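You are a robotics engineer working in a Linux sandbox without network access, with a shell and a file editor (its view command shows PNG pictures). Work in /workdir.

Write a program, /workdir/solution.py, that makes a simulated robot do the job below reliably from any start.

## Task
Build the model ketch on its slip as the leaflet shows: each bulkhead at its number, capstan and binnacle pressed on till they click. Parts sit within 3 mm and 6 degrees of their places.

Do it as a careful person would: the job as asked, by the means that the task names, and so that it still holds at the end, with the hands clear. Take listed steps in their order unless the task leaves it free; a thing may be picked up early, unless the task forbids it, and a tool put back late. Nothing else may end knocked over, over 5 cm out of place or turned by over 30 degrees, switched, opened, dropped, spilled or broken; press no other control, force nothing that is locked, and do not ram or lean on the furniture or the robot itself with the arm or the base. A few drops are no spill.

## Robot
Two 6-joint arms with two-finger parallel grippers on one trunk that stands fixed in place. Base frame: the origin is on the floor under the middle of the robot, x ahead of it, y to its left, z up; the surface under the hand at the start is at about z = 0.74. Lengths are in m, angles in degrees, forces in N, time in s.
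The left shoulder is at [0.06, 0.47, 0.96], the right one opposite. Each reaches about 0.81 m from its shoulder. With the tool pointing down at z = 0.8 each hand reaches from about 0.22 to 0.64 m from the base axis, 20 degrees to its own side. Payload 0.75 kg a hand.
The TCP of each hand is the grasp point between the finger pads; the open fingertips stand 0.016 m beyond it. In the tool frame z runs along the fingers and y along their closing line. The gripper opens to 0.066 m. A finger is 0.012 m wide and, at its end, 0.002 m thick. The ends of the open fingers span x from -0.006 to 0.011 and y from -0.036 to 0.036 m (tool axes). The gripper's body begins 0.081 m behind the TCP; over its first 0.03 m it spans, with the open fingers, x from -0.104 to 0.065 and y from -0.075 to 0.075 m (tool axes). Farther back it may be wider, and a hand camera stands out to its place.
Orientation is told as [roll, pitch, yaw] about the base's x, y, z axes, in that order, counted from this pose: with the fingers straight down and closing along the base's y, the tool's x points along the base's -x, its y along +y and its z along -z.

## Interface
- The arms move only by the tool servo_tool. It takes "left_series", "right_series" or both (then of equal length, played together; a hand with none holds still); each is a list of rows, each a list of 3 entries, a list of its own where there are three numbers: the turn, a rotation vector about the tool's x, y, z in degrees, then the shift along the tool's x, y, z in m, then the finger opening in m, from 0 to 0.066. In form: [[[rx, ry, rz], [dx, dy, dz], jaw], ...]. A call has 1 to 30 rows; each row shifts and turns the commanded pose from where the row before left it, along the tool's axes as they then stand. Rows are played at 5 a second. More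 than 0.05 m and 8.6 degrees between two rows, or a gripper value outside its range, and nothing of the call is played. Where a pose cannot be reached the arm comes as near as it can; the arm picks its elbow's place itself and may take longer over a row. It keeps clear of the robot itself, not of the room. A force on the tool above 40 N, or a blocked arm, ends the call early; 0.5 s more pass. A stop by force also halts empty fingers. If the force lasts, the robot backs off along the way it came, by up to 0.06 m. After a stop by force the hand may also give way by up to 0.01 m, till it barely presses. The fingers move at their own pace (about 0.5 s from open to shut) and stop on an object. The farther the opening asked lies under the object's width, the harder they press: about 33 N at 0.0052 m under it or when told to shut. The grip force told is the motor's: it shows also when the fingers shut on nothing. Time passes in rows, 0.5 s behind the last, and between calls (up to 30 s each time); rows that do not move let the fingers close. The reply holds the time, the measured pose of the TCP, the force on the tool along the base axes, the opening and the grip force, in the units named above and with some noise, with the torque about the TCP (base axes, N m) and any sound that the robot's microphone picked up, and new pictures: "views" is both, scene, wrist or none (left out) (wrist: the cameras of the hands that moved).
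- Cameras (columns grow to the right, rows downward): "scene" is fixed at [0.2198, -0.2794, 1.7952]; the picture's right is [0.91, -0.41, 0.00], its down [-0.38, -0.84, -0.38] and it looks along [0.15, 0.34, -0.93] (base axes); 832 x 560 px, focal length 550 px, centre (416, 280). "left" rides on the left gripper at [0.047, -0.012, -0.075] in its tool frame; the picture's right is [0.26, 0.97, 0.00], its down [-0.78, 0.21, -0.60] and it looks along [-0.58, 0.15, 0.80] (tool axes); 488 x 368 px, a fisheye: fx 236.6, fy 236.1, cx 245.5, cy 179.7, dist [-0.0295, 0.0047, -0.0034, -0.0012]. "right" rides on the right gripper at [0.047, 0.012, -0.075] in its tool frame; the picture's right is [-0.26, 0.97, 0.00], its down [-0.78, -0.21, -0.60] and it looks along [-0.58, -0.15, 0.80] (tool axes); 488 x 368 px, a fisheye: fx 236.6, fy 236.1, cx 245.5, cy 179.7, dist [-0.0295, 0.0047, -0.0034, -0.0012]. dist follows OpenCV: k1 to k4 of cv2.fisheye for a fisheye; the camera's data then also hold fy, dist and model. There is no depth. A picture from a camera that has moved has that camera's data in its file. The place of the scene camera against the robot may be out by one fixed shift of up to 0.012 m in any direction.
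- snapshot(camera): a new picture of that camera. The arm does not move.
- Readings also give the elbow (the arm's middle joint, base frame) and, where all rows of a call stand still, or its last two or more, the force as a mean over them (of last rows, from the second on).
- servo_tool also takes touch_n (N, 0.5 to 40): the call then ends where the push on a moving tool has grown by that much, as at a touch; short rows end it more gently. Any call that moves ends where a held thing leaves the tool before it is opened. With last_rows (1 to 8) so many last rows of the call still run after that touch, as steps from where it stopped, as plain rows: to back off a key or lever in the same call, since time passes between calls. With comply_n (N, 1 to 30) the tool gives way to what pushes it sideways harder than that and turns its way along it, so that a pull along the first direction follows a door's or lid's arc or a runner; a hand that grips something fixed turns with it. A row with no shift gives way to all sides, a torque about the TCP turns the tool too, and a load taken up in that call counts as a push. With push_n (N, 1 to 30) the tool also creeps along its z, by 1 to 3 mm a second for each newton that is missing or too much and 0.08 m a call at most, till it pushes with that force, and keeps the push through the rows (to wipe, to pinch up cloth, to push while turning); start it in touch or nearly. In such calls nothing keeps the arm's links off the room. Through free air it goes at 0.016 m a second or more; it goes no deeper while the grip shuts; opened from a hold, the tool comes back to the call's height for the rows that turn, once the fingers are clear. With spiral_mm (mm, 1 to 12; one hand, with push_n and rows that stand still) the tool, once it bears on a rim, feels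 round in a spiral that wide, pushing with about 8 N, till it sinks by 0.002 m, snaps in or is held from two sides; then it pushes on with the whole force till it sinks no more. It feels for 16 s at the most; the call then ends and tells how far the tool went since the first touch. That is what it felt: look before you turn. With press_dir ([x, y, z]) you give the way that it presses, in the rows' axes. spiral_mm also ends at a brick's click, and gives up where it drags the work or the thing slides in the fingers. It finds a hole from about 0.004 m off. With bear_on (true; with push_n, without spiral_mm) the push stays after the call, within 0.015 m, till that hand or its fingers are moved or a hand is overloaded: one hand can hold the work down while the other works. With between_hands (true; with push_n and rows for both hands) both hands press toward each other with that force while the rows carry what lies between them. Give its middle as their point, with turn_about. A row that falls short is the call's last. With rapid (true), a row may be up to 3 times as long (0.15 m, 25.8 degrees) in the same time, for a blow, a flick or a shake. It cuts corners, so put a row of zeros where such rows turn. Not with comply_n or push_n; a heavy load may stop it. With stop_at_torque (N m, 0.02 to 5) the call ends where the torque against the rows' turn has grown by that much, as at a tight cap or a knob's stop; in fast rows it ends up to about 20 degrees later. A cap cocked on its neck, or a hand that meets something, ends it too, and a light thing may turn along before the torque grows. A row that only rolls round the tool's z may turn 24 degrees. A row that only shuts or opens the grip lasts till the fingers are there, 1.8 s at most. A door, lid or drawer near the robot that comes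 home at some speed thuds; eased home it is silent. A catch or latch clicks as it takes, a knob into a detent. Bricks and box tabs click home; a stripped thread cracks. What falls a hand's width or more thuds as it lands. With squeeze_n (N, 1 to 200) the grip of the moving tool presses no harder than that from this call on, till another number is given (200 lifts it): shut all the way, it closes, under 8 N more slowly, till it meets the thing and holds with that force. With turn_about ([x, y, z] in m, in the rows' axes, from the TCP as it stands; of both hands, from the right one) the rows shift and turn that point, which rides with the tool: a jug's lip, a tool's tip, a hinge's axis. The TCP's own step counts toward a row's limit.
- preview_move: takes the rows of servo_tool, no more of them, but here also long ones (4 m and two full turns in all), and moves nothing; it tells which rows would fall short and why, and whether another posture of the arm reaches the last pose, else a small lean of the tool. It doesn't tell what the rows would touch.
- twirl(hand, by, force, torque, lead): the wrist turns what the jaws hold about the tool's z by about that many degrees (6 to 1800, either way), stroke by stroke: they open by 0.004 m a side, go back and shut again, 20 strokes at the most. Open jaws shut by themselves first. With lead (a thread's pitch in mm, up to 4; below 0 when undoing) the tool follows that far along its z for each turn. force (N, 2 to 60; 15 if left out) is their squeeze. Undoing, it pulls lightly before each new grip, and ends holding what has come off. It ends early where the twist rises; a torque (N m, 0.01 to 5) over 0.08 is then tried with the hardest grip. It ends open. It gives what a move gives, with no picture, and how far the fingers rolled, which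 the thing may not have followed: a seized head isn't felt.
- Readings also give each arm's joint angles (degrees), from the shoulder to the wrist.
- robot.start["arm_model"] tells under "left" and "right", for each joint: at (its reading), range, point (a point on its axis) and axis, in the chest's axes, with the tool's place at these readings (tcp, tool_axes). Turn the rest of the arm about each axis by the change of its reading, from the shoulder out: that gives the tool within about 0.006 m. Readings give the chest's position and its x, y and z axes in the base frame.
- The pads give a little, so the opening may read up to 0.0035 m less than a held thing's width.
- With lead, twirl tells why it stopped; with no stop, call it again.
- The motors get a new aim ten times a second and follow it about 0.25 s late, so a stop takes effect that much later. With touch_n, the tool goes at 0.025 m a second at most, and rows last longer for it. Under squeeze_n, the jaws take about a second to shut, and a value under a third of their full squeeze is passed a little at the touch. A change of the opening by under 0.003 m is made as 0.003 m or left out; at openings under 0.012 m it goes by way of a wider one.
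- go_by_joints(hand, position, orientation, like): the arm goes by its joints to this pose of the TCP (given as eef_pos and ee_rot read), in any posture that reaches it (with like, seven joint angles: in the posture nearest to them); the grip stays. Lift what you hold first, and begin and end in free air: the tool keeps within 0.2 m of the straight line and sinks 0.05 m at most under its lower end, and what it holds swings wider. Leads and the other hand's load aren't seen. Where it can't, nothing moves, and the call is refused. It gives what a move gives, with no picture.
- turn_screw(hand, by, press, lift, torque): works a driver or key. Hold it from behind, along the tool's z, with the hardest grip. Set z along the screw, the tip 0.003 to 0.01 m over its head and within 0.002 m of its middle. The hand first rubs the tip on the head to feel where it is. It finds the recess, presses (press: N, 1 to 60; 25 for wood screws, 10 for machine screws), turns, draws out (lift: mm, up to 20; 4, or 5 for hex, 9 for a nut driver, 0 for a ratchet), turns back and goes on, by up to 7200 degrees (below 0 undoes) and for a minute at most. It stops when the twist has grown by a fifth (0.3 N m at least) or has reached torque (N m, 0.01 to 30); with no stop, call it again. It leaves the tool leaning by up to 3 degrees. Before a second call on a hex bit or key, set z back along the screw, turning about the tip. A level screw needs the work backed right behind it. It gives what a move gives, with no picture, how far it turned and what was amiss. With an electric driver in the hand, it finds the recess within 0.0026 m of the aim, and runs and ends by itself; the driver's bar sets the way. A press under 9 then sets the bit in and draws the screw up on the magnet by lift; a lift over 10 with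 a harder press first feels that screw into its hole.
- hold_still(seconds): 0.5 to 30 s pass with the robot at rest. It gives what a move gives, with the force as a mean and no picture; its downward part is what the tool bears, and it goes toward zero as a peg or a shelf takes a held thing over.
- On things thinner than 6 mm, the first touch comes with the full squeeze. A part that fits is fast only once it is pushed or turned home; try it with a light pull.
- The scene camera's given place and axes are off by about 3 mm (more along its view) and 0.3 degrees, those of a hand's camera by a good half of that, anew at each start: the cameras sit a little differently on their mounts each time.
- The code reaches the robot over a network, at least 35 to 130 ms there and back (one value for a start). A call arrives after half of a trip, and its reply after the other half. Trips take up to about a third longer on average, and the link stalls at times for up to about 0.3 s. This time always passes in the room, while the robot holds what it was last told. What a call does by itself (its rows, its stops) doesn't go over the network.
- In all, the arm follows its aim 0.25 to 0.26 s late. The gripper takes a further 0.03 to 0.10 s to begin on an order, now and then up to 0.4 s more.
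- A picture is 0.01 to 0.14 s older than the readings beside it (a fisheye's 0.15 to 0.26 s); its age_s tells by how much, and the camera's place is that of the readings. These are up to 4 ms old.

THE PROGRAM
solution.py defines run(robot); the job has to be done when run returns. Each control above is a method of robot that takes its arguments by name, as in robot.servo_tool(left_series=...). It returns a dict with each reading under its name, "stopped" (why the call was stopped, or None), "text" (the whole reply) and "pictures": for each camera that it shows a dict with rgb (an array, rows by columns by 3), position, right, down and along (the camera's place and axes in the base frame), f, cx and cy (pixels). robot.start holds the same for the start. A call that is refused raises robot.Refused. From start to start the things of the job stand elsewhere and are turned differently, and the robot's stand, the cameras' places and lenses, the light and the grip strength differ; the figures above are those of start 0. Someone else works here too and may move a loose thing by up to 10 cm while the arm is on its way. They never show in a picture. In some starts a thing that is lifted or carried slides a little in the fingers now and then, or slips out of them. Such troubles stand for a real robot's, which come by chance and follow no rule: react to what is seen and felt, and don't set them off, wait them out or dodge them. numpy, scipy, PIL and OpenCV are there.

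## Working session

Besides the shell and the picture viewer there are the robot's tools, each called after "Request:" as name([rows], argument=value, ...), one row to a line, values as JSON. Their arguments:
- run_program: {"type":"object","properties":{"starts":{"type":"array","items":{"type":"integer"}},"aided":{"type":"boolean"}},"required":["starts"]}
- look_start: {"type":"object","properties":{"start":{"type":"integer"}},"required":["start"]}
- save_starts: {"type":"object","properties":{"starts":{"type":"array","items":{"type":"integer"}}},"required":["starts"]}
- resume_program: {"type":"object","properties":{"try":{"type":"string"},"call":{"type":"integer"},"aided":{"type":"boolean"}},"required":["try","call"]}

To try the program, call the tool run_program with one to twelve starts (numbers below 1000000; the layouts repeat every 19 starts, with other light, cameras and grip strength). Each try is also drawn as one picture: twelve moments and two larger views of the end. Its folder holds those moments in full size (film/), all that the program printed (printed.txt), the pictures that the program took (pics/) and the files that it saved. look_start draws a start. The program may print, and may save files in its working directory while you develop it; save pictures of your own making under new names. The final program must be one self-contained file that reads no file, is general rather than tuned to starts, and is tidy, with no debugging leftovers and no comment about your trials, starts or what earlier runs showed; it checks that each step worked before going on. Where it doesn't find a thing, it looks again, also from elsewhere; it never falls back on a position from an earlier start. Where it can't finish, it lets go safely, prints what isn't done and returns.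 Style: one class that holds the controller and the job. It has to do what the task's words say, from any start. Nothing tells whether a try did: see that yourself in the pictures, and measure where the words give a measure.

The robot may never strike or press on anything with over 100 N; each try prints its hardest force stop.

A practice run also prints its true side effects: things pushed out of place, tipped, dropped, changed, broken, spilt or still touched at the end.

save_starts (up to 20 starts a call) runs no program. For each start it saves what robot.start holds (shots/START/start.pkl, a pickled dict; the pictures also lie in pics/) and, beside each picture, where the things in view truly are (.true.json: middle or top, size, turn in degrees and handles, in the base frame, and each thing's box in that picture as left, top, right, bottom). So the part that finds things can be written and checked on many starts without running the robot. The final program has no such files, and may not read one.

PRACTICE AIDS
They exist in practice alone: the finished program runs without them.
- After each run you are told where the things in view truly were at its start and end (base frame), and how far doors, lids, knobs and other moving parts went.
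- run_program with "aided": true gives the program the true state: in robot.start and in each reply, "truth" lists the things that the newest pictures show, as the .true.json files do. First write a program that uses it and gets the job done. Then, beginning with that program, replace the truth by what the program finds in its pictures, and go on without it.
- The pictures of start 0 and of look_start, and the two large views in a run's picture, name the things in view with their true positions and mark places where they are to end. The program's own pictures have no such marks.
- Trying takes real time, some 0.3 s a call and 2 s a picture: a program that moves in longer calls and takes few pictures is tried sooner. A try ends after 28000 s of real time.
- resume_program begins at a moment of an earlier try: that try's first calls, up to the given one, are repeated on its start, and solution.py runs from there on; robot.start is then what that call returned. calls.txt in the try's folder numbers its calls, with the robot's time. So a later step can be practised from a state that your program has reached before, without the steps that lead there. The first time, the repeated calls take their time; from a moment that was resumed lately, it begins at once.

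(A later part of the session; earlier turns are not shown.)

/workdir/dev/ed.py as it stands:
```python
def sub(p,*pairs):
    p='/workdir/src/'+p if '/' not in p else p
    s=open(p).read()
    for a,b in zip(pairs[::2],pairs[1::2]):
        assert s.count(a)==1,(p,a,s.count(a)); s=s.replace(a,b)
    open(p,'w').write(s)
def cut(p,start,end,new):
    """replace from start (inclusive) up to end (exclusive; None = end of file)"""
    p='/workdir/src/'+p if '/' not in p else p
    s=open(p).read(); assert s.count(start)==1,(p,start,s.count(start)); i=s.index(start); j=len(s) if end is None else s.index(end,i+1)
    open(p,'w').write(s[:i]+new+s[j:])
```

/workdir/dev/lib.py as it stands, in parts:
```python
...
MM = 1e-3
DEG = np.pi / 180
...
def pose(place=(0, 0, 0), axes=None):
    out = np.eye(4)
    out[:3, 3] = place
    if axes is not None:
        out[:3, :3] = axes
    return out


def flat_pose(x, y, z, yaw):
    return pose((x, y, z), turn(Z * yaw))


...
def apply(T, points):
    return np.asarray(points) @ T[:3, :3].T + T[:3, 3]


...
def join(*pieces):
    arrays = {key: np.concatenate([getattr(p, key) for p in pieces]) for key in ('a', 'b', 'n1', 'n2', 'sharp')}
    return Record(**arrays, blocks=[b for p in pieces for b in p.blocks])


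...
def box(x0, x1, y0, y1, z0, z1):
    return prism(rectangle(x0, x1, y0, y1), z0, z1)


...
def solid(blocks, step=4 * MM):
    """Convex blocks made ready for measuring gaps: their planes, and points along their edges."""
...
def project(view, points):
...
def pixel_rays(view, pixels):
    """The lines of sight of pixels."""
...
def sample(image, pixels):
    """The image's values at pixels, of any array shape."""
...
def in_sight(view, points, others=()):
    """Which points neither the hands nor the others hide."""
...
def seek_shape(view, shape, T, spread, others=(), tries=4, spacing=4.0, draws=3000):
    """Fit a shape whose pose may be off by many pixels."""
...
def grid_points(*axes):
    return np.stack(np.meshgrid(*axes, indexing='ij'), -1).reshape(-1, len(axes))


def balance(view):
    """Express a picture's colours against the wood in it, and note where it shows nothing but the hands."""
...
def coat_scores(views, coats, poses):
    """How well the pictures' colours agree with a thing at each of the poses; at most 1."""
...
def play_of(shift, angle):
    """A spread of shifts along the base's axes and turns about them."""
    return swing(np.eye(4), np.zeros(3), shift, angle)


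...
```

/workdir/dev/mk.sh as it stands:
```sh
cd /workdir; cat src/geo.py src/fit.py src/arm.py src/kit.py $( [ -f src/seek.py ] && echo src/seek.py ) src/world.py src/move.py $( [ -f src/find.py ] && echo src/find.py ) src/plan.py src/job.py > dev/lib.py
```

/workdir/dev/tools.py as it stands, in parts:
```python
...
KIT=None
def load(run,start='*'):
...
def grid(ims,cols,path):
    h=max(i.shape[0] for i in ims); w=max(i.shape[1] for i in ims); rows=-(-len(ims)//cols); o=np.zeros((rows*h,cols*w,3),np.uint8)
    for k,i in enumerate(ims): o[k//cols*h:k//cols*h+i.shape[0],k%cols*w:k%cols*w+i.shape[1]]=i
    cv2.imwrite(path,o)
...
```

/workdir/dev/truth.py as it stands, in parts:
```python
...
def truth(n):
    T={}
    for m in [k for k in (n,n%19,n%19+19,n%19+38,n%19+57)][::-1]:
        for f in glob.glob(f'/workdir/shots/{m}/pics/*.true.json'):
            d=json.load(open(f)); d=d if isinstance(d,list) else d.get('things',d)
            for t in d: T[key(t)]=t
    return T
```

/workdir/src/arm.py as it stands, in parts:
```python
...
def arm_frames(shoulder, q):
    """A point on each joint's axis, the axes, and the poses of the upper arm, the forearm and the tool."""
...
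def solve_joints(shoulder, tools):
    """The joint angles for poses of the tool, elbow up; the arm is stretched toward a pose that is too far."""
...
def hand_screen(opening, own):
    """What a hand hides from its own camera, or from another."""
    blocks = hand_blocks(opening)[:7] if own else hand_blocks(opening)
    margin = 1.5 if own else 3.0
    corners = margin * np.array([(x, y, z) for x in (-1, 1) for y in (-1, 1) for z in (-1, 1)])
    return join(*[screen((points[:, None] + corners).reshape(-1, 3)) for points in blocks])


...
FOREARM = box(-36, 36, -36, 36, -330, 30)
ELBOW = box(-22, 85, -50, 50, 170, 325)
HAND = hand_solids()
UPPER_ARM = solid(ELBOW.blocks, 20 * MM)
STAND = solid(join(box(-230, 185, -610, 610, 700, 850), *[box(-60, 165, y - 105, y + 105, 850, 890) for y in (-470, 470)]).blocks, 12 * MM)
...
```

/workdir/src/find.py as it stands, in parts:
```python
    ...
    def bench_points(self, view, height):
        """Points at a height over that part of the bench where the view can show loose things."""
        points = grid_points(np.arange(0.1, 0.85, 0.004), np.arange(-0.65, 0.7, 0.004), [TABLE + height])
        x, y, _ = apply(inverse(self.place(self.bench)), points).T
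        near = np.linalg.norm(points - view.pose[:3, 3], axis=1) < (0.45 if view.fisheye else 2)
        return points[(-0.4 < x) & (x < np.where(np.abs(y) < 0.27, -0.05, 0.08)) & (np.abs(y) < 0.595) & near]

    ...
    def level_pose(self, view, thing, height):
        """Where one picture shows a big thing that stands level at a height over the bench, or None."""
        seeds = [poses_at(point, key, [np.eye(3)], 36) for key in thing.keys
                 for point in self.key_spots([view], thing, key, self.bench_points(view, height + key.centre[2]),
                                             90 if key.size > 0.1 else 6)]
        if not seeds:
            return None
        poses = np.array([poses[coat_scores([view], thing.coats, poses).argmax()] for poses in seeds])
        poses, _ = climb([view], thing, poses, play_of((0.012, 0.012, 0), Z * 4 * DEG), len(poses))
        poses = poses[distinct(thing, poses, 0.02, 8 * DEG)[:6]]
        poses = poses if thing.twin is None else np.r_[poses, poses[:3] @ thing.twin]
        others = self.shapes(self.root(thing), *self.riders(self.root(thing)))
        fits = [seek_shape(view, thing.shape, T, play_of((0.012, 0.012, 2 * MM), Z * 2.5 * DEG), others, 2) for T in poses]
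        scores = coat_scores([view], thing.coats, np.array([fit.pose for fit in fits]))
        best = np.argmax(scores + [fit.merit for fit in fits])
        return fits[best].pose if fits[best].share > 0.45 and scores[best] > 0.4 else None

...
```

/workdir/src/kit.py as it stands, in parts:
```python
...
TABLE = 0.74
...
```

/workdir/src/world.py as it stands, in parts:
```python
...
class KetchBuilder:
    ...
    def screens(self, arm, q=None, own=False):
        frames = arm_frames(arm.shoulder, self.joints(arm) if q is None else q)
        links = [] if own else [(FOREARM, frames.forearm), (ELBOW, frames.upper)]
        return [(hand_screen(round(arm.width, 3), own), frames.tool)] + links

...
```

Request:
run_program(starts=[254,367,368,301,333,106,101,19], aided=true)

```text
start 254: the program ran to its end; ended at 56 s after 17 calls; force stops 0; side effects: none; picture: runs/045_start254/film.png
truly, at the start (base frame, m): keel building slip middle [0.418, 0.085, 0.791], turned -89.0 degrees; bulkhead middle [0.375, 0.441, 0.773], turned 4.0 degrees; bulkhead middle [0.507, 0.45, 0.773], turned 4.0 degrees; bulkhead middle [0.287, 0.434, 0.773], turned 4.0 degrees; bulkhead middle [0.551, 0.453, 0.773], turned 4.0 degrees; bulkhead middle [0.419, 0.444, 0.773], turned 4.0 degrees; bulkhead middle [0.331, 0.437, 0.773], turned 4.0 degrees; bulkhead middle [0.463, 0.447, 0.773], turned 4.0 degrees; ship deck middle [0.408, -0.215, 0.76], turned -3.0 degrees; ship cabin middle [0.248, -0.35, 0.761], turned 36.0 degrees; dinghy middle [0.354, -0.297, 0.756], turned -179.0 degrees; short mast middle [0.488, -0.336, 0.816], turned -93.0 degrees; tall mast middle [0.538, -0.339, 0.841], turned -93.0 degrees; capstan middle [0.402, -0.297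, 0.761], turned -93.0 degrees; binnacle middle [0.453, -0.331, 0.757], turned -89.0 degrees; ship fittings board middle [0.407, -0.263, 0.755], turned -93.0 degrees
truly, at the end (base frame, m): keel building slip middle [0.418, 0.085, 0.791], turned -89.0 degrees; bulkhead middle [0.375, 0.441, 0.773], turned 4.0 degrees; bulkhead middle [0.507, 0.45, 0.773], turned 4.0 degrees; bulkhead middle [0.287, 0.434, 0.773], turned 4.0 degrees; bulkhead middle [0.551, 0.453, 0.773], turned 4.0 degrees; bulkhead middle [0.419, 0.444, 0.773], turned 4.0 degrees; bulkhead middle [0.331, 0.437, 0.773], turned 4.0 degrees; bulkhead middle [0.463, 0.447, 0.773], turned 4.0 degrees; ship deck middle [0.408, -0.215, 0.76], turned -3.0 degrees; ship cabin middle [0.248, -0.35, 0.761], turned 36.0 degrees; dinghy middle [0.354, -0.297, 0.756], turned -179.0 degrees; short mast middle [0.488, -0.336, 0.816], turned -93.0 degrees; tall mast middle [0.538, -0.339, 0.841], turned -93.0 degrees; capstan middle [0.402, -0.297, 0.761], turned -93.0 degrees; binnacle middle [0.453, -0.331, 0.757], turned -89.0 degrees; bulkhead board middle [0.419, 0.444, 0.75], turned -86.0 degrees

start 367: the program ran to its end; ended at 51 s after 17 calls; force stops 0; side effects: none; picture: runs/045_start367/film.png
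truly, at the start (base frame, m): keel building slip middle [0.499, 0.03, 0.791], turned -87.0 degrees; bulkhead middle [0.442, 0.375, 0.773], turned 0.0 degrees; bulkhead middle [0.574, 0.375, 0.773], turned 0.0 degrees; bulkhead middle [0.354, 0.375, 0.773], turned 0.0 degrees; bulkhead middle [0.618, 0.375, 0.773], turned 0.0 degrees; bulkhead middle [0.486, 0.375, 0.773], turned 0.0 degrees; bulkhead middle [0.398, 0.375, 0.773], turned 0.0 degrees; bulkhead middle [0.53, 0.375, 0.773], turned 0.0 degrees; ship deck middle [0.45, -0.248, 0.76], turned -1.0 degrees; ship cabin middle [0.277, -0.394, 0.759], turned -50.0 degrees; dinghy middle [0.382, -0.41, 0.755], turned -72.0 degrees; short mast middle [0.536, -0.365, 0.816], turned -91.0 degrees; tall mast middle [0.586, -0.366, 0.841], turned -91.0 degrees; capstan middle [0.433, -0.38, 0.761], turned -91.0 degrees; binnacle middle [0.605, -0.414, 0.753], turned -61.0 degrees; ship fittings board middle [0.452, -0.296, 0.755], turned -91.0 degrees
truly, at the end (base frame, m): keel building slip middle [0.499, 0.03, 0.791], turned -87.0 degrees; bulkhead middle [0.442, 0.375, 0.773], turned 0.0 degrees; bulkhead middle [0.574, 0.375, 0.773], turned 0.0 degrees; bulkhead middle [0.354, 0.375, 0.773], turned 0.0 degrees; bulkhead middle [0.618, 0.375, 0.773], turned 0.0 degrees; bulkhead middle [0.486, 0.375, 0.773], turned 0.0 degrees; bulkhead middle [0.398, 0.375, 0.773], turned 0.0 degrees; bulkhead middle [0.53, 0.375, 0.773], turned 0.0 degrees; ship deck middle [0.45, -0.248, 0.76], turned -1.0 degrees; ship cabin middle [0.277, -0.394, 0.759], turned -50.0 degrees; dinghy middle [0.382, -0.41, 0.755], turned -72.0 degrees; short mast middle [0.536, -0.365, 0.816], turned -91.0 degrees; tall mast middle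 [0.586, -0.366, 0.841], turned -91.0 degrees; capstan middle [0.433, -0.38, 0.761], turned -91.0 degrees; binnacle middle [0.605, -0.414, 0.753], turned -61.0 degrees; bulkhead board middle [0.486, 0.375, 0.75], turned -90.0 degrees

start 368: the program ran to its end; ended at 54 s after 17 calls; force stops 0; side effects: none; picture: runs/045_start368/film.png
truly, at the start (base frame, m): keel building slip middle [0.418, 0.085, 0.791], turned -89.0 degrees; bulkhead middle [0.375, 0.441, 0.773], turned 4.0 degrees; bulkhead middle [0.507, 0.45, 0.773], turned 4.0 degrees; bulkhead middle [0.287, 0.434, 0.773], turned 4.0 degrees; bulkhead middle [0.551, 0.453, 0.773], turned 4.0 degrees; bulkhead middle [0.419, 0.444, 0.773], turned 4.0 degrees; bulkhead middle [0.331, 0.437, 0.773], turned 4.0 degrees; bulkhead middle [0.463, 0.447, 0.773], turned 4.0 degrees; ship deck middle [0.408, -0.215, 0.76], turned -3.0 degrees; ship cabin middle [0.248, -0.35, 0.761], turned 36.0 degrees; dinghy middle [0.354, -0.297, 0.756], turned -179.0 degrees; short mast middle [0.488, -0.336, 0.816], turned -93.0 degrees; tall mast middle [0.538, -0.339, 0.841], turned -93.0 degrees; capstan middle [0.402, -0.297, 0.761], turned -93.0 degrees; binnacle middle [0.453, -0.331, 0.757], turned -89.0 degrees; ship fittings board middle [0.407, -0.263, 0.755], turned -93.0 degrees
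truly, at the end (base frame, m): keel building slip middle [0.418, 0.085, 0.791], turned -89.0 degrees; bulkhead middle [0.375, 0.441, 0.773], turned 4.0 degrees; bulkhead middle [0.507, 0.45, 0.773], turned 4.0 degrees; bulkhead middle [0.287, 0.434, 0.773], turned 4.0 degrees; bulkhead middle [0.551, 0.453, 0.773], turned 4.0 degrees; bulkhead middle [0.419, 0.444, 0.773], turned 4.0 degrees; bulkhead middle [0.331, 0.437, 0.773], turned 4.0 degrees; bulkhead middle [0.463, 0.447, 0.773], turned 4.0 degrees; ship deck middle [0.408, -0.215, 0.76], turned -3.0 degrees; ship cabin middle [0.248, -0.35, 0.761], turned 36.0 degrees; dinghy middle [0.354, -0.297, 0.756], turned -179.0 degrees; short mast middle [0.488, -0.336, 0.816], turned -93.0 degrees; tall mast middle [0.538, -0.339, 0.841], turned -93.0 degrees; capstan middle [0.402, -0.297, 0.761], turned -93.0 degrees; binnacle middle [0.453, -0.331, 0.757], turned -89.0 degrees; bulkhead board middle [0.419, 0.444, 0.75], turned -86.0 degrees

start 301: the program ran to its end; ended at 58 s after 17 calls; force stops 0; side effects: none; picture: runs/045_start301/film.png
truly, at the start (base frame, m): keel building slip middle [0.52, 0.087, 0.791], turned -100.0 degrees; bulkhead middle [0.458, 0.439, 0.773], turned -5.0 degrees; bulkhead middle [0.59, 0.428, 0.773], turned -5.0 degrees; bulkhead middle [0.37, 0.446, 0.773], turned -5.0 degrees; bulkhead middle [0.633, 0.424, 0.773], turned -5.0 degrees; bulkhead middle [0.502, 0.435, 0.773], turned -5.0 degrees; bulkhead middle [0.414, 0.443, 0.773], turned -5.0 degrees; bulkhead middle [0.546, 0.431, 0.773], turned -5.0 degrees; ship deck middle [0.503, -0.192, 0.76], turned 0.0 degrees; ship cabin middle [0.373, -0.336, 0.761], turned 22.0 degrees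; dinghy middle [0.55, -0.345, 0.756], turned -171.0 degrees; short mast middle [0.59, -0.308, 0.816], turned -90.0 degrees; tall mast middle [0.64, -0.308, 0.841], turned -90.0 degrees; capstan middle [0.44, -0.38, 0.751], turned 174.0 degrees; binnacle middle [0.463, -0.295, 0.757], turned -157.0 degrees; ship fittings board middle [0.505, -0.24, 0.755], turned -90.0 degrees
truly, at the end (base frame, m): keel building slip middle [0.52, 0.087, 0.791], turned -100.0 degrees; bulkhead middle [0.458, 0.439, 0.773], turned -5.0 degrees; bulkhead middle [0.59, 0.428, 0.773], turned -5.0 degrees; bulkhead middle [0.37, 0.446, 0.773], turned -5.0 degrees; bulkhead middle [0.633, 0.424, 0.773], turned -5.0 degrees; bulkhead middle [0.502, 0.435, 0.773], turned -5.0 degrees; bulkhead middle [0.414, 0.443, 0.773], turned -5.0 degrees; bulkhead middle [0.546, 0.431, 0.773], turned -5.0 degrees; ship deck middle [0.503, -0.192, 0.76], turned 0.0 degrees; ship cabin middle [0.373, -0.336, 0.761], turned 22.0 degrees; dinghy middle [0.55, -0.345, 0.756], turned -171.0 degrees; short mast middle [0.59, -0.308, 0.816], turned -90.0 degrees; tall mast middle [0.64, -0.308, 0.841], turned -90.0 degrees; capstan middle [0.44, -0.38, 0.751], turned 174.0 degrees; binnacle middle [0.463, -0.295, 0.757], turned -157.0 degrees; bulkhead board middle [0.502, 0.435, 0.75], turned -95.0 degrees

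start 333: the program ran to its end; ended at 164 s after 48 calls; force stops 0; side effects: none; picture: runs/045_start333/film.png
truly, at the start (base frame, m): keel building slip middle [0.539, 0.085, 0.791], turned -81.0 degrees; bulkhead middle [0.489, 0.427, 0.773], turned 2.0 degrees; bulkhead middle [0.621, 0.432, 0.773], turned 2.0 degrees; bulkhead middle [0.401, 0.423, 0.773], turned 2.0 degrees; bulkhead middle [0.665, 0.434, 0.773], turned 2.0 degrees; bulkhead middle [0.533, 0.429, 0.773], turned 2.0 degrees; bulkhead middle [0.445, 0.425, 0.773], turned 2.0 degrees; bulkhead middle [0.577, 0.43, 0.773], turned 2.0 degrees; ship deck middle [0.505, -0.213, 0.76], turned 4.0 degrees; ship cabin middle [0.367, -0.357, 0.761], turned 77.0 degrees; dinghy middle [0.557, -0.359, 0.756], turned 120.0 degrees; short mast middle [0.6, -0.323, 0.816], turned -86.0 degrees; tall mast middle [0.65, -0.319, 0.841], turned -86.0 degrees; capstan middle [0.451, -0.338, 0.761], turned 138.0 degrees; binnacle middle [0.494, -0.342, 0.757], turned -34.0 degrees; ship fittings board middle [0.511, -0.261, 0.755], turned -86.0 degrees
truly, at the end (base frame, m): keel building slip middle [0.539, 0.085, 0.791], turned -81.0 degrees; bulkhead middle [0.489, 0.427, 0.773], turned 2.0 degrees; bulkhead middle [0.621, 0.432, 0.773], turned 2.0 degrees; bulkhead middle [0.401, 0.423, 0.773], turned 2.0 degrees; bulkhead middle [0.665, 0.434, 0.773], turned 2.0 degrees; bulkhead middle [0.533, 0.429, 0.773], turned 2.0 degrees; bulkhead middle [0.445, 0.425, 0.773], turned 2.0 degrees; bulkhead middle [0.577, 0.43, 0.773], turned 2.0 degrees; ship deck middle [0.505, -0.213, 0.76], turned 4.0 degrees; ship cabin middle [0.367, -0.357, 0.761], turned 77.0 degrees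; dinghy middle [0.557, -0.359, 0.756], turned 120.0 degrees; short mast middle [0.6, -0.323, 0.816], turned -86.0 degrees; tall mast middle [0.65, -0.319, 0.841], turned -86.0 degrees; capstan middle [0.451, -0.338, 0.761], turned 138.0 degrees; binnacle middle [0.494, -0.342, 0.757], turned -34.0 degrees; bulkhead board middle [0.533, 0.429, 0.75], turned -88.0 degrees

start 106: the program ran to its end; ended at 50 s after 17 calls; force stops 0; side effects: none; picture: runs/045_start106/film.png
truly, at the start (base frame, m): keel building slip middle [0.5, 0.056, 0.791], turned -93.0 degrees; bulkhead middle [0.427, 0.382, 0.773], turned -7.0 degrees; bulkhead middle [0.558, 0.365, 0.773], turned -7.0 degrees; bulkhead middle [0.34, 0.392, 0.773], turned -7.0 degrees; bulkhead middle [0.601, 0.36, 0.773], turned -7.0 degrees; bulkhead middle [0.471, 0.376, 0.773], turned -7.0 degrees; bulkhead middle [0.383, 0.387, 0.773], turned -7.0 degrees; bulkhead middle [0.514, 0.371, 0.773], turned -7.0 degrees; ship deck middle [0.453, -0.242, 0.76], turned 0.0 degrees; ship cabin middle [0.282, -0.411, 0.758], turned -145.0 degrees; dinghy middle [0.432, -0.333, 0.756], turned -5.0 degrees; short mast middle [0.54, -0.358, 0.816], turned -90.0 degrees; tall mast middle [0.59, -0.358, 0.841], turned -90.0 degrees; capstan middle [0.491, -0.43, 0.751], turned 169.0 degrees; binnacle middle [0.542, -0.431, 0.749], turned -86.0 degrees; ship fittings board middle [0.455, -0.29, 0.755], turned -90.0 degrees
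truly, at the end (base frame, m): keel building slip middle [0.5, 0.056, 0.791], turned -93.0 degrees; bulkhead middle [0.427, 0.382, 0.773], turned -7.0 degrees; bulkhead middle [0.558, 0.365, 0.773], turned -7.0 degrees; bulkhead middle [0.34, 0.392, 0.773], turned -7.0 degrees; bulkhead middle [0.601, 0.36, 0.773], turned -7.0 degrees; bulkhead middle [0.471, 0.376, 0.773], turned -7.0 degrees; bulkhead middle [0.383, 0.387, 0.773], turned -7.0 degrees; bulkhead middle [0.514, 0.371, 0.773], turned -7.0 degrees; ship deck middle [0.453, -0.242, 0.76], turned 0.0 degrees; ship cabin middle [0.282, -0.411, 0.758], turned -145.0 degrees; dinghy middle [0.432, -0.333, 0.756], turned -5.0 degrees; short mast middle [0.54, -0.358, 0.816], turned -90.0 degrees; tall mast middle [0.59, -0.358, 0.841], turned -90.0 degrees; capstan middle [0.491, -0.43, 0.751], turned 169.0 degrees; binnacle middle [0.542, -0.431, 0.749], turned -86.0 degrees; bulkhead board middle [0.471, 0.376, 0.75], turned -97.0 degrees

start 101: the program ran to its end; ended at 159 s after 47 calls; force stops 0; side effects: none; picture: runs/045_start101/film.png
truly, at the start (base frame, m): keel building slip middle [0.499, 0.03, 0.791], turned -87.0 degrees; bulkhead middle [0.442, 0.375, 0.773], turned 0.0 degrees; bulkhead middle [0.574, 0.375, 0.773], turned 0.0 degrees; bulkhead middle [0.354, 0.375, 0.773], turned 0.0 degrees; bulkhead middle [0.618, 0.375, 0.773], turned 0.0 degrees; bulkhead middle [0.486, 0.375, 0.773], turned 0.0 degrees; bulkhead middle [0.398, 0.375, 0.773], turned 0.0 degrees; bulkhead middle [0.53, 0.375, 0.773], turned 0.0 degrees; ship deck middle [0.45, -0.248, 0.76], turned -1.0 degrees; ship cabin middle [0.277, -0.394, 0.759], turned -50.0 degrees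; dinghy middle [0.382, -0.41, 0.755], turned -72.0 degrees; short mast middle [0.536, -0.365, 0.816], turned -91.0 degrees; tall mast middle [0.586, -0.366, 0.841], turned -91.0 degrees; capstan middle [0.433, -0.38, 0.761], turned -91.0 degrees; binnacle middle [0.605, -0.414, 0.753], turned -61.0 degrees; bulkhead board middle [0.486, 0.375, 0.75], turned -90.0 degrees
truly, at the end (base frame, m): keel building slip middle [0.499, 0.03, 0.791], turned -87.0 degrees; bulkhead middle [0.442, 0.375, 0.773], turned 0.0 degrees; bulkhead middle [0.574, 0.375, 0.773], turned 0.0 degrees; bulkhead middle [0.354, 0.375, 0.773], turned 0.0 degrees; bulkhead middle [0.618, 0.375, 0.773], turned 0.0 degrees; bulkhead middle [0.486, 0.375, 0.773], turned 0.0 degrees; bulkhead middle [0.398, 0.375, 0.773], turned 0.0 degrees; bulkhead middle [0.53, 0.375, 0.773], turned 0.0 degrees; ship deck middle [0.45, -0.248, 0.76], turned -1.0 degrees; ship cabin middle [0.277, -0.394, 0.759], turned -50.0 degrees; dinghy middle [0.382, -0.41, 0.755], turned -72.0 degrees; short mast middle [0.536, -0.365, 0.816], turned -91.0 degrees; tall mast middle [0.586, -0.366, 0.841], turned -91.0 degrees; capstan middle [0.433, -0.38, 0.761], turned -91.0 degrees; binnacle middle [0.605, -0.414, 0.753], turned -61.0 degrees; bulkhead board middle [0.486, 0.375, 0.75], turned -90.0 degrees

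start 19: the program ran to its end; ended at 141 s after 45 calls; force stops 0; side effects: none; picture: runs/045_start19/film.png
truly, at the start (base frame, m): keel building slip middle [0.552, 0.097, 0.791], turned -87.0 degrees; bulkhead middle [0.426, 0.439, 0.773], turned -2.0 degrees; bulkhead middle [0.558, 0.435, 0.773], turned -2.0 degrees; bulkhead middle [0.338, 0.442, 0.773], turned -2.0 degrees; bulkhead middle [0.602, 0.433, 0.773], turned -2.0 degrees; bulkhead middle [0.47, 0.438, 0.773], turned -2.0 degrees; bulkhead middle [0.382, 0.44, 0.773], turned -2.0 degrees; bulkhead middle [0.514, 0.436, 0.773], turned -2.0 degrees; ship deck middle [0.453, -0.192, 0.76], turned 0.0 degrees; ship cabin middle [0.274, -0.288, 0.758], turned -47.0 degrees; dinghy middle [0.629, -0.266, 0.753], turned -90.0 degrees; short mast middle [0.54, -0.308, 0.816], turned -90.0 degrees; tall mast middle [0.59, -0.308, 0.841], turned -90.0 degrees; capstan middle [0.437, -0.324, 0.761], turned -90.0 degrees; binnacle middle [0.485, -0.292, 0.764], turned -90.0 degrees; ship fittings board middle [0.455, -0.24, 0.755], turned -90.0 degrees
truly, at the end (base frame, m): keel building slip middle [0.552, 0.097, 0.791], turned -87.0 degrees; bulkhead middle [0.426, 0.439, 0.773], turned -2.0 degrees; bulkhead middle [0.558, 0.435, 0.773], turned -2.0 degrees; bulkhead middle [0.338, 0.442, 0.773], turned -2.0 degrees; bulkhead middle [0.602, 0.433, 0.773], turned -2.0 degrees; bulkhead middle [0.47, 0.438, 0.773], turned -2.0 degrees; bulkhead middle [0.382, 0.44, 0.773], turned -2.0 degrees; bulkhead middle [0.514, 0.436, 0.773], turned -2.0 degrees; ship deck middle [0.453, -0.192, 0.76], turned 0.0 degrees; ship cabin middle [0.274, -0.288, 0.758], turned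 -47.0 degrees; dinghy middle [0.629, -0.266, 0.753], turned -90.0 degrees; short mast middle [0.54, -0.308, 0.816], turned -90.0 degrees; tall mast middle [0.59, -0.308, 0.841], turned -90.0 degrees; capstan middle [0.437, -0.324, 0.761], turned -90.0 degrees; binnacle middle [0.485, -0.292, 0.764], turned -90.0 degrees; bulkhead board middle [0.47, 0.438, 0.75], turned -92.0 degrees
```

```bash
cd /workdir && for s in 254 367 368 301 106 333 101 19; do echo "-- $s"; grep -v "checkpoint\|SURVEY" runs/045_start$s/log.txt | cut -c1-200 | head -24; done
```

```text
-- 254
[6] found bench (0.600 0.079 0.740 y0 t0)  2s
[6] found slip (0.409 0.073 0.740 y-89 t0) [ -8.6 -12.1  -0.1] 1s
[6] found board (0.398 -0.271 0.740 y-3 t0) [-9.1 -7.8 -0. ] 2s
[9] TROUBLE LookupError('the rack is nowhere to be seen')
[12] found bench (0.601 0.085 0.740 y0 t0)  1s
[12] found slip (0.410 0.075 0.740 y-89 t0) [ -7.7 -10.4  -0.1] 1s
[12] found board (0.399 -0.270 0.740 y-3 t0) [-8.3 -7.4 -0. ] 2s
[15] TROUBLE LookupError('the rack is nowhere to be seen')
[17] ERRORS slip=13 rack=959 board=11 b1=946 b2=1009 b3=911 b4=1034 b5=966 b6=927 b7=987 deck=880 capstan=900 binnacle=929 cabin=862 dinghy=879 short mast=11 tall mast=11
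[17] LOST ['rack', 'bulkhead 1', 'bulkhead 2', 'bulkhead 3', 'bulkhead 4', 'bulkhead 5', 'bulkhead 6', 'bulkhead 7', 'deck', 'capstan', 'binnacle', 'cabin', 'dinghy'] unseen []
[17] Traceback (most recent call last):
  File "solution.py", line 2589, in run
    M=d.rack.stock; k,j=linear_sum_assignment(M,maximize=True); B=d.board.stock
                        ~~~~~~~~~~~~~~~~~~~~~^^^^^^^^^^^^^^^^^
ValueError: expected a matrix (2-D array), got a 0 array

[17] calls 17 pictures 7 sim 56 real 75 cpu 16 rss 450
-- 367
[6] found bench (0.652 0.043 0.740 y0 t0)  2s
[9] TROUBLE LookupError('the slip is nowhere to be seen')
[12] found bench (0.652 0.041 0.740 y0 t0)  1s
[15] TROUBLE LookupError('the slip is nowhere to be seen')
[17] ERRORS slip=893 rack=961 board=916 b1=946 b2=1015 b3=909 b4=1040 b5=968 b6=927 b7=990 deck=909 capstan=944 binnacle=1039 cabin=888 dinghy=934 short mast=989 tall mast=1017
[17] LOST ['slip', 'rack', 'board', 'bulkhead 1', 'bulkhead 2', 'bulkhead 3', 'bulkhead 4', 'bulkhead 5', 'bulkhead 6', 'bulkhead 7', 'deck', 'capstan', 'binnacle', 'cabin', 'dinghy', 'short mast', 't
[17] Traceback (most recent call last):
  File "solution.py", line 2589, in run
    M=d.rack.stock; k,j=linear_sum_assignment(M,maximize=True); B=d.board.stock
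                        ~~~~~~~~~~~~~~~~~~~~~^^^^^^^^^^^^^^^^^
ValueError: expected a matrix (2-D array), got a 0 array

[17] calls 17 pictures 7 sim 50 real 60 cpu 10 rss 460
-- 368
[6] found bench (0.610 0.086 0.740 y0 t0)  2s
[9] TROUBLE LookupError('the slip is nowhere to be seen')
[12] found bench (0.610 0.085 0.740 y0 t0)  1s
[12] found slip (0.417 0.076 0.740 y-89 t0) [-1.4 -8.6 -0.1] 1s
[12] found board (0.405 -0.271 0.740 y-3 t0) [-2.2 -8.1  0. ] 1s
[15] TROUBLE LookupError('the rack is nowhere to be seen')
[17] ERRORS slip=9 rack=959 board=8 b1=946 b2=1009 b3=911 b4=1034 b5=966 b6=927 b7=987 deck=880 capstan=900 binnacle=929 cabin=862 dinghy=879 short mast=8 tall mast=8
[17] LOST ['rack', 'bulkhead 1', 'bulkhead 2', 'bulkhead 3', 'bulkhead 4', 'bulkhead 5', 'bulkhead 6', 'bulkhead 7', 'deck', 'capstan', 'binnacle', 'cabin', 'dinghy'] unseen []
[17] Traceback (most recent call last):
  File "solution.py", line 2589, in run
    M=d.rack.stock; k,j=linear_sum_assignment(M,maximize=True); B=d.board.stock
                        ~~~~~~~~~~~~~~~~~~~~~^^^^^^^^^^^^^^^^^
ValueError: expected a matrix (2-D array), got a 0 array

[17] calls 17 pictures 7 sim 54 real 67 cpu 13 rss 469
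-- 301
[6] found bench (0.685 0.080 0.740 y-0 t0)  1s
[6] found slip (0.513 0.075 0.740 y-100 t0) [ -6.6 -11.5  -0.1] 2s
[6] found board (0.495 -0.249 0.740 y-0 t0) [-9.7 -8.5 -0. ] 2s
[9] TROUBLE LookupError('the rack is nowhere to be seen')
[12] found bench (0.685 0.081 0.740 y-0 t0)  1s
[12] found slip (0.513 0.076 0.740 y-100 t0) [ -6.6 -11.1  -0.1] 2s
[12] found board (0.495 -0.248 0.740 y-0 t0) [-10.1  -8.3  -0. ] 1s
[15] TROUBLE LookupError('the rack is nowhere to be seen')
[17] ERRORS slip=13 rack=994 board=13 b1=981 b2=1044 b3=946 b4=1068 b5=1000 b6=963 b7=1021 deck=923 capstan=939 binnacle=922 cabin=901 dinghy=990 short mast=13 tall mast=13
[17] LOST ['rack', 'bulkhead 1', 'bulkhead 2', 'bulkhead 3', 'bulkhead 4', 'bulkhead 5', 'bulkhead 6', 'bulkhead 7', 'deck', 'capstan', 'binnacle', 'cabin', 'dinghy'] unseen []
[17] Traceback (most recent call last):
  File "solution.py", line 2589, in run
    M=d.rack.stock; k,j=linear_sum_assignment(M,maximize=True); B=d.board.stock
                        ~~~~~~~~~~~~~~~~~~~~~^^^^^^^^^^^^^^^^^
ValueError: expected a matrix (2-D array), got a 0 array

[17] calls 17 pictures 7 sim 58 real 74 cpu 17 rss 446
-- 106
[6] found bench (0.635 0.020 0.740 y0 t0)  1s
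[6] found slip (0.495 0.048 0.740 y-94 t0) [-5.2 -7.7 -0.1] 2s
[6] found board (0.454 -0.291 0.740 y-0 t0) [-0.8 -1.4 -0. ] 2s
[9] TROUBLE LookupError('the rack is nowhere to be seen')
[12] found bench (0.638 0.036 0.740 y-0 t0)  1s
[12] found slip (0.497 0.050 0.740 y-94 t0) [-3.2 -6.3 -0.1] 2s
[12] found board (0.454 -0.292 0.740 y-0 t0) [-0.9 -2.  -0. ] 2s
[15] TROUBLE LookupError('the rack is nowhere to be seen')
[17] ERRORS slip=7 rack=954 board=2 b1=942 b2=1002 b3=910 b4=1025 b5=961 b6=925 b7=980 deck=909 capstan=985 binnacle=1008 cabin=896 dinghy=926 short mast=3 tall mast=3
[17] LOST ['rack', 'bulkhead 1', 'bulkhead 2', 'bulkhead 3', 'bulkhead 4', 'bulkhead 5', 'bulkhead 6', 'bulkhead 7', 'deck', 'capstan', 'binnacle', 'cabin', 'dinghy'] unseen []
[17] Traceback (most recent call last):
  File "solution.py", line 2589, in run
    M=d.rack.stock; k,j=linear_sum_assignment(M,maximize=True); B=d.board.stock
                        ~~~~~~~~~~~~~~~~~~~~~^^^^^^^^^^^^^^^^^
ValueError: expected a matrix (2-D array), got a 0 array

[17] calls 17 pictures 7 sim 50 real 72 cpu 19 rss 446
-- 333
[6] found bench (0.692 0.084 0.740 y-0 t0)  2s
[6] found slip (0.539 0.079 0.740 y-82 t0) [-0.1 -6.2 -0.1] 2s
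[6] found board (0.508 -0.264 0.740 y4 t0) [-2.9 -3.3 -0. ] 2s
[6] found rack (0.535 0.423 0.740 y2 t0) [ 2.  -6.1  0.2] 2s
[25] examine rec capstan rec (0.453 -0.338 0.771 y86 t0)
[30] found capstan (0.449 -0.340 0.749 y-18 t0) [-2.1 -1.9  0.6] 3s
[30] examine rec binnacle rec (0.478 -0.333 0.758 y136 t90)
[35] found binnacle (0.478 -0.335 0.757 y56 t90) [-2.9 -1.7  0.4] 3s
[35] examine rec cabin rec (0.369 -0.360 0.747 y50 t0)
[39] found cabin (0.365 -0.359 0.748 y77 t0) [-2.2 -2.4 -0.3] 5s
[39] examine rec dinghy rec (0.551 -0.364 0.766 y120 t0)
[44] found dinghy (0.554 -0.360 0.750 y120 t1) [-2.8 -1.4  1.5] 3s
[48] ERRORS slip=3 rack=2 board=3 b1=2 b2=2 b3=1 b4=2 b5=2 b6=1 b7=1 deck=2 capstan=3 binnacle=3 cabin=3 dinghy=3 short mast=3 tall mast=3
[48] LOST [] unseen []
[48] STOCK 3615724 min 0.81 margin 0.44 masts 0.43 0.68
[48] calls 48 pictures 18 sim 164 real 170 cpu 30 rss 425
-- 101
[6] found bench (0.641 0.039 0.740 y-0 t0)  2s
[6] found slip (0.497 0.028 0.740 y-87 t0) [-2.  -1.5 -0.1] 2s
[6] found board (0.448 -0.293 0.740 y-1 t0)  2s
[6] found rack (0.485 0.377 0.740 y0 t0) [-0.9  2.   0.2] 2s
[24] examine rec capstan rec (0.433 -0.375 0.771 y106 t0)
[28] found capstan (0.435 -0.380 0.748 y174 t1) [2.5 0.2 0.1] 3s
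[28] examine rec binnacle rec (0.596 -0.415 0.774 y73 t0)
[34] found binnacle (0.604 -0.415 0.747 y149 t45) [5.  8.5 5.2] 4s
[34] examine rec cabin rec (0.280 -0.397 0.747 y144 t0)
[39] found cabin (0.284 -0.395 0.747 y130 t13) [ 3.5 -1.1  0.6] 5s
[39] examine rec dinghy rec (0.376 -0.411 0.766 y-79 t0)
[44] found dinghy (0.387 -0.408 0.748 y-73 t20) [ 5.1 -0.2  0.8] 3s
[47] ERRORS slip=1 rack=2 board=2 b1=2 b2=2 b3=2 b4=3 b5=2 b6=2 b7=2 deck=2 capstan=4 binnacle=11 cabin=4 dinghy=5 short mast=3 tall mast=4
[47] LOST [] unseen []
[47] STOCK 3615724 min 0.98 margin 0.63 masts 0.35 0.71
[47] calls 47 pictures 18 sim 159 real 175 cpu 31 rss 404
-- 19
[6] found bench (0.636 0.082 0.740 y-0 t0)  2s
[6] found slip (0.545 0.088 0.740 y-87 t0) [-7.  -9.1 -0.1] 2s
[6] found board (0.446 -0.244 0.740 y-0 t0) [-8.9 -3.7 -0. ] 2s
[6] found rack (0.465 0.433 0.740 y-2 t0) [-5.1 -5.5  0.2] 2s
[23] examine rec capstan rec (0.440 -0.316 0.771 y157 t0)
[27] found capstan (0.441 -0.318 0.749 y115 t0) [3.7 6.  0.7] 3s
[27] examine rec binnacle rec (0.491 -0.279 0.742 y87 t0)
[32] found binnacle (0.488 -0.286 0.748 y-150 t1) [3.5 6.1 0.4] 3s
[32] examine rec cabin rec (0.283 -0.287 0.747 y52 t0)
[36] found cabin (0.280 -0.284 0.746 y133 t11) [3.4 4.1 0.5] 5s
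[36] examine rec dinghy rec (0.631 -0.261 0.750 y82 t0)
[41] found dinghy (0.630 -0.259 0.747 y91 t24) [3.9 6.7 1.2] 3s
[45] ERRORS slip=6 rack=7 board=6 b1=7 b2=8 b3=6 b4=8 b5=7 b6=7 b7=8 deck=3 capstan=7 binnacle=7 cabin=5 dinghy=8 short mast=8 tall mast=8
[45] LOST [] unseen []
[45] STOCK 3615724 min 0.96 margin 0.51 masts 0.46 0.62
[45] calls 45 pictures 18 sim 141 real 157 cpu 31 rss 414
```

```bash
cd /workdir/dev && cat > c93.py <<'E'
from tools import *
import tools
ims=[]
for s in (254,367,368,301,106,333):
    V=load(45,s); KIT=tools.KIT; v=V[0]; balance(v)
    tr=pickle.load(open(f'/workdir/runs/045_start{s}/truth.pkl','rb')) if 0 else None
    out=f'{s}: '
    for n in ('slip','rack','board'):
        t=v.truth.get(n) or next((w.truth[n] for w in V if n in w.truth),None)
        if t is None: out+=f' {n} -'; continue
        k=KIT[n]
        best=None
        for dy in (0,90,180,270):
            T=flat_pose(*t['centre'][:2],TABLE,(t['yaw']+dy)*DEG)
            f=seek_shape(v,k['shape'],T,play_of((0.012, 0.012, 2 * MM), Z * 2.5 * DEG),[],2); f.sc=coat_scores([v],k['coats'],f.pose[None])[0]
            if best is None or f.merit+f.sc>best.merit+best.sc: best=f
        out+=f' | {n} sh {best.share:.2f} m {best.merit:.2f} n {best.count} sc {best.sc:.2f}'
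        for c in k['coats'][:2]:
            px=project(v,apply(best.pose,c.points[c.normals[:,2]>.5])); out+=f' {c.colour}{np.median(sample(v.tones,px),0).round(2)}' if len(px) else ''
    print(out)
    ims.append(v.rgb[60:480,200:700,::-1])
grid(ims,3,'/workdir/v/a.png')
E
python3 c93.py; grep -n "def make_slip\|def make_rack\|def make_board\|def make_kit" ../src/kit.py
```

```text
254:  | slip sh 0.77 m 0.71 n 126 sc 0.46 red[ 0.49  0.11 -0.26] red[ 0.7   0.08 -0.51] | rack sh 0.90 m 0.82 n 105 sc 0.55 mat[-0.28  0.07 -0.6 ] wood[ 0.01 -0.04 -0.54] | board sh 0.85 m 0.80 n 150 sc 0.63 mat[-0.32  0.08 -0.46] wood[ 0.09 -0.17 -0.19]
367:  | slip sh 0.76 m 0.71 n 147 sc 0.34 red[ 0.46  0.13 -0.19] red[ 0.04 -0.08  0.06] | rack sh 0.83 m 0.71 n 58 sc 0.58 mat[-0.34  0.04 -0.6 ] wood[ 0.01 -0.07 -0.69] | board sh 0.87 m 0.76 n 72 sc 0.63 mat[-0.24  0.08 -0.47] wood[ 0.09 -0.18 -0.21]
368:  | slip sh 0.81 m 0.75 n 135 sc 0.40 red[ 0.45  0.12 -0.2 ] red[ 0.08 -0.09 -0.14] | rack sh 0.80 m 0.69 n 65 sc 0.62 mat[-0.34  0.04 -0.64] wood[ 0.02 -0.07 -0.55] | board sh 0.86 m 0.76 n 79 sc 0.70 mat[-0.38  0.07 -0.45] wood[ 0.08 -0.18 -0.19]
301:  | slip sh 0.77 m 0.72 n 162 sc 0.61 red[ 0.42  0.12 -0.18] red[ 0.68  0.07 -0.59] | rack sh 0.70 m 0.63 n 84 sc 0.60 mat[-0.38  0.06 -0.6 ] wood[ 0.01 -0.05 -0.44] | board sh 0.86 m 0.76 n 79 sc 0.76 mat[-0.35  0.06 -0.49] wood[ 0.1  -0.19 -0.23]
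106:  | slip sh 0.64 m 0.62 n 253 sc 0.41 red[ 0.57  0.12 -0.33] red[ 0.64  0.06 -0.64] | rack sh 0.31 m 0.30 n 244 sc 0.34 mat[-0.14  0.1  -0.73] wood[-0.12  0.22 -0.86] | board sh 0.70 m 0.67 n 302 sc 0.83 mat[-0.44  0.09 -0.47] wood[ 0.1  -0.19 -0.2 ]
333:  | slip sh 0.75 m 0.73 n 271 sc 0.47 red[ 0.62  0.12 -0.36] red[ 0.03 -0.07  0.19] | rack sh 0.76 m 0.73 n 300 sc 0.70 mat[-0.38  0.06 -0.67] wood[ 0.05 -0.11 -0.47] | board sh 0.80 m 0.73 n 103 sc 0.81 mat[-0.42  0.09 -0.51] wood[ 0.11 -0.22 -0.18]
187:def make_kit():
```

View /workdir/v/a.png

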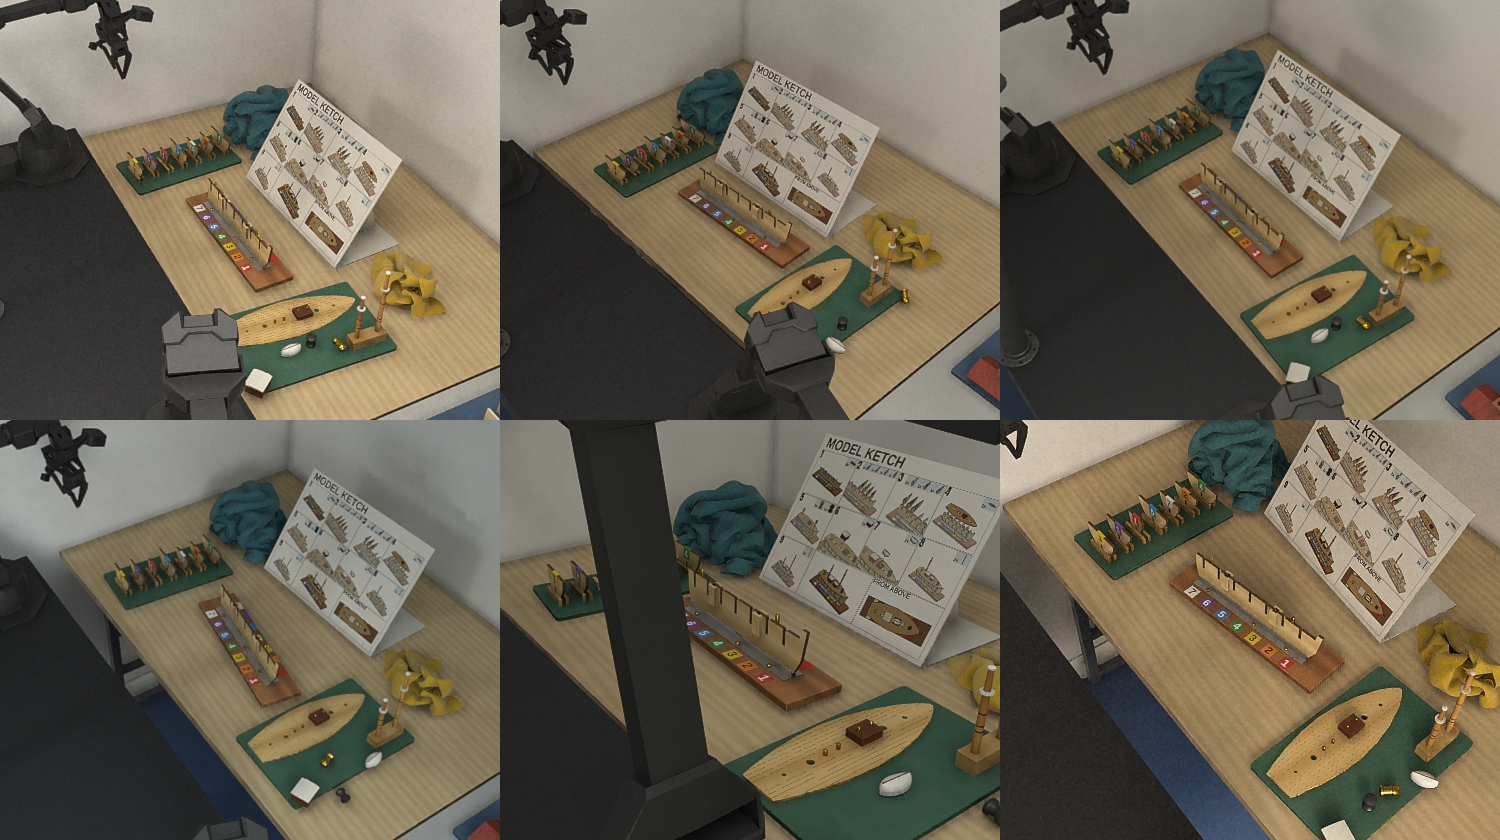

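```bash
cd /workdir/dev && cat > p1.py <<'E'
from ed import *
sub('arm.py',"""ELBOW = box(-22, 85, -50, 50, 170, 325)
""","""UPPER_LINK = join(box(-22, 85, -50, 50, 170, 325), box(-15, 15, -32, 32, 0, 170))
""","UPPER_ARM = solid(ELBOW.blocks, 20 * MM)","UPPER_ARM = solid(UPPER_LINK.blocks[:1], 20 * MM)")
sub('world.py',"(ELBOW, frames.upper)","(UPPER_LINK, frames.upper)")
sub('find.py',"(0.45 if view.fisheye else 2)","(0.45 if view.fisheye else np.inf)",
"fits[best].share > 0.45 and scores[best] > 0.4 else None","fits[best].share > 0.45 and scores[best] > min(0.4, 1 - fits[best].share) else None")
E
PYTHONPATH=. python3 p1.py; sh mk.sh 2>/dev/null || (cd ..; sh dev/mk.sh); cat > c94.py <<'E'
from tools import *
import tools,types
ims=[]
for s in (254,367,368,301,106):
    V=load(45,s); KIT=tools.KIT
    for v in V[:3:2]:
        im=v.rgb[:,:,::-1].copy()
        for n,(w,T,_) in v.hands.items():
            sh=np.array([0.06,0.47 if n=='left' else -0.47,0.96]); f=arm_frames(sh,solve_joints(sh,T))
            px=grid_points(np.arange(0,832,2),np.arange(0,560,2)); far=v.pose[:3,3]+pixel_rays(v,px)*2.5
            m=~in_sight(Record(pose=v.pose,screens=[]),far,[(hand_screen(round(w,3),False),f.tool),(FOREARM,f.forearm),(UPPER_LINK,f.upper)])
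            m=cv2.resize(m.reshape(416,280).T.astype(np.uint8),(832,560)); im[(m>0)&(cv2.erode(m,np.ones((3,3)))==0)]=(0,255,0)
        if s in(367,106): ims.append(im)
grid(ims,2,'/workdir/v/a.png')
E
python3 c94.py
```

```text
Traceback (most recent call last):
  File "/workdir/dev/c94.py", line 8, in <module>
    for n,(w,T,_) in v.hands.items():
                     ^^^^^^^
AttributeError: 'types.SimpleNamespace' object has no attribute 'hands'
```

View /workdir/v/a.png

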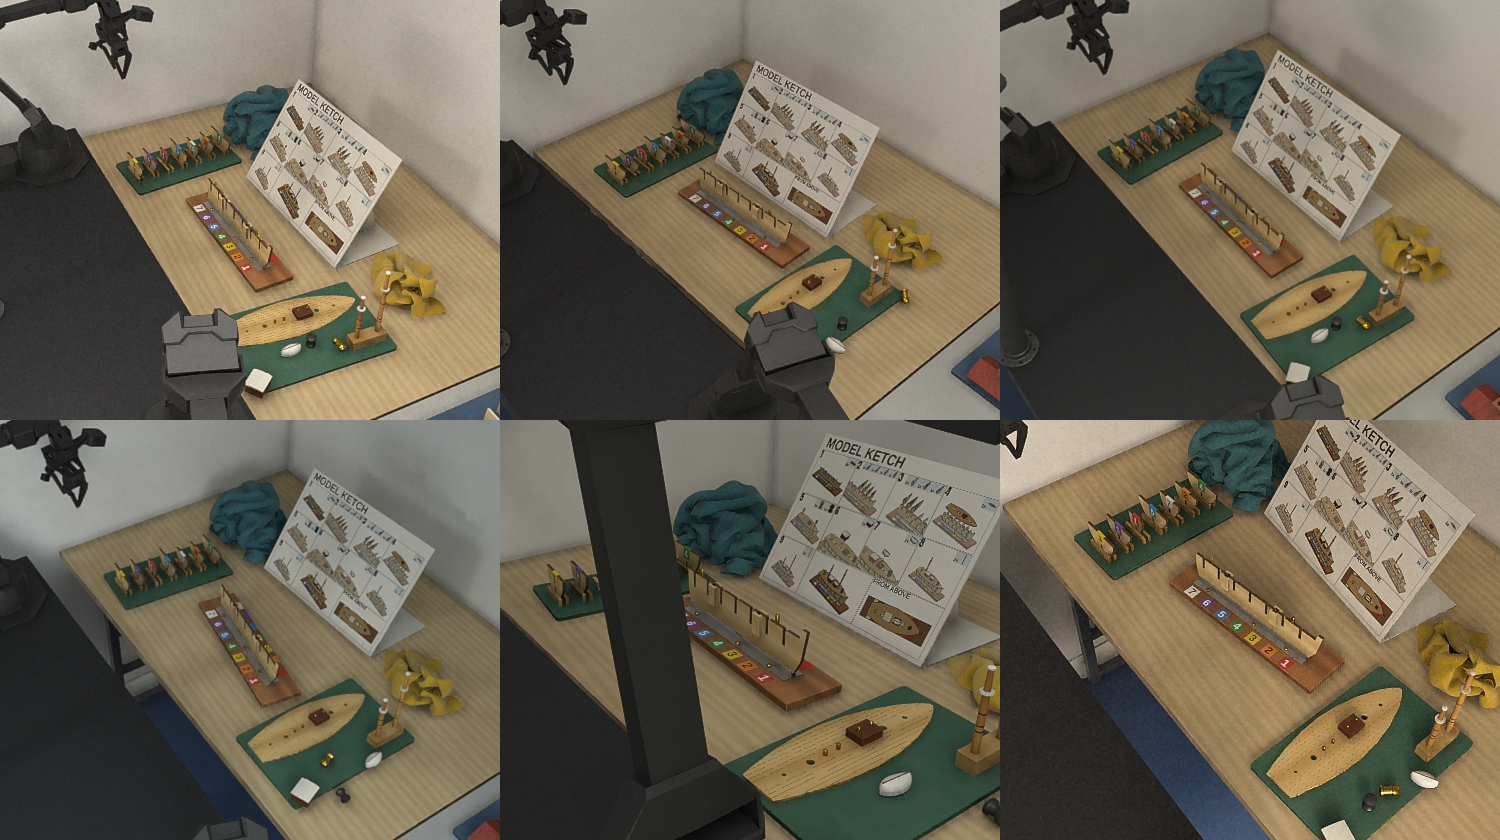

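```bash
cd /workdir/dev && grep -n "def snap" -A14 harness.py | cut -c1-260; python3 - <<'E'
from tools import *
for v in load(45,106): print(v.n,[k for k in vars(v) if k in('hands','poses')])
E
```

```text
34:    def snap(s,camera):
35-        v=super().snap(camera); v.n=s.robot.n; v.fits={}
36-        v.truth=dict(s.robot.T); s.shots.append(dict(n=v.n,cam=camera.name,view=v))
37-        if len(s.shots)>4: x=s.shots[-5]; x['view']=Record(**{k:w for k,w in vars(x['view']).items() if k not in('smooth','screens','camera','maps','tones','free')})
38-        return v
39-    def measure(s,view,thing,*a,**k):
40-        before=s.place(thing)
41-        fit=super().measure(view,thing,*a,**k); d=difference(fit.pose,before)
42-        s.note('   see',view.camera.name,thing.name,'%.2f/%d'%(fit.share,fit.count),'ok' if fit.good else 'BAD','%.1fmm %.1fdeg'%(np.linalg.norm(d[:3])/MM,np.linalg.norm(d[3:])/DEG),file=s.g)
43-        if hasattr(view,'fits'):
44-            view.fits[thing.name]=(fit.pose,fit.share,fit.count); view.poses={t.name:s.place(t) for t in s.known()}
45-            view.hands={n:(a.width,s.place(a),a.held and a.held.name) for n,a in s.arms.items()}; view.pose=s.place(view.camera)
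46-        return fit
47-    def step_down(s,arm,node,goal,step,*a,**k):
48-        super().step_down(arm,node,goal,step,*a,**k); d=difference(s.place(node),goal)
6 ['poses', 'hands']
7 []
9 []
12 ['poses', 'hands']
13 []
15 []
17 []
```

```bash
cd /workdir/dev && sed -i 's/for v in V\[:3:2\]:/for v in V[:1]:/; s/if s in(367,106): ims.append(im)/if s in(367,106): ims.append(im); ims.append(V[2].rgb[:,:,::-1])/' c94.py && python3 c94.py
```

```text
(no output)
```

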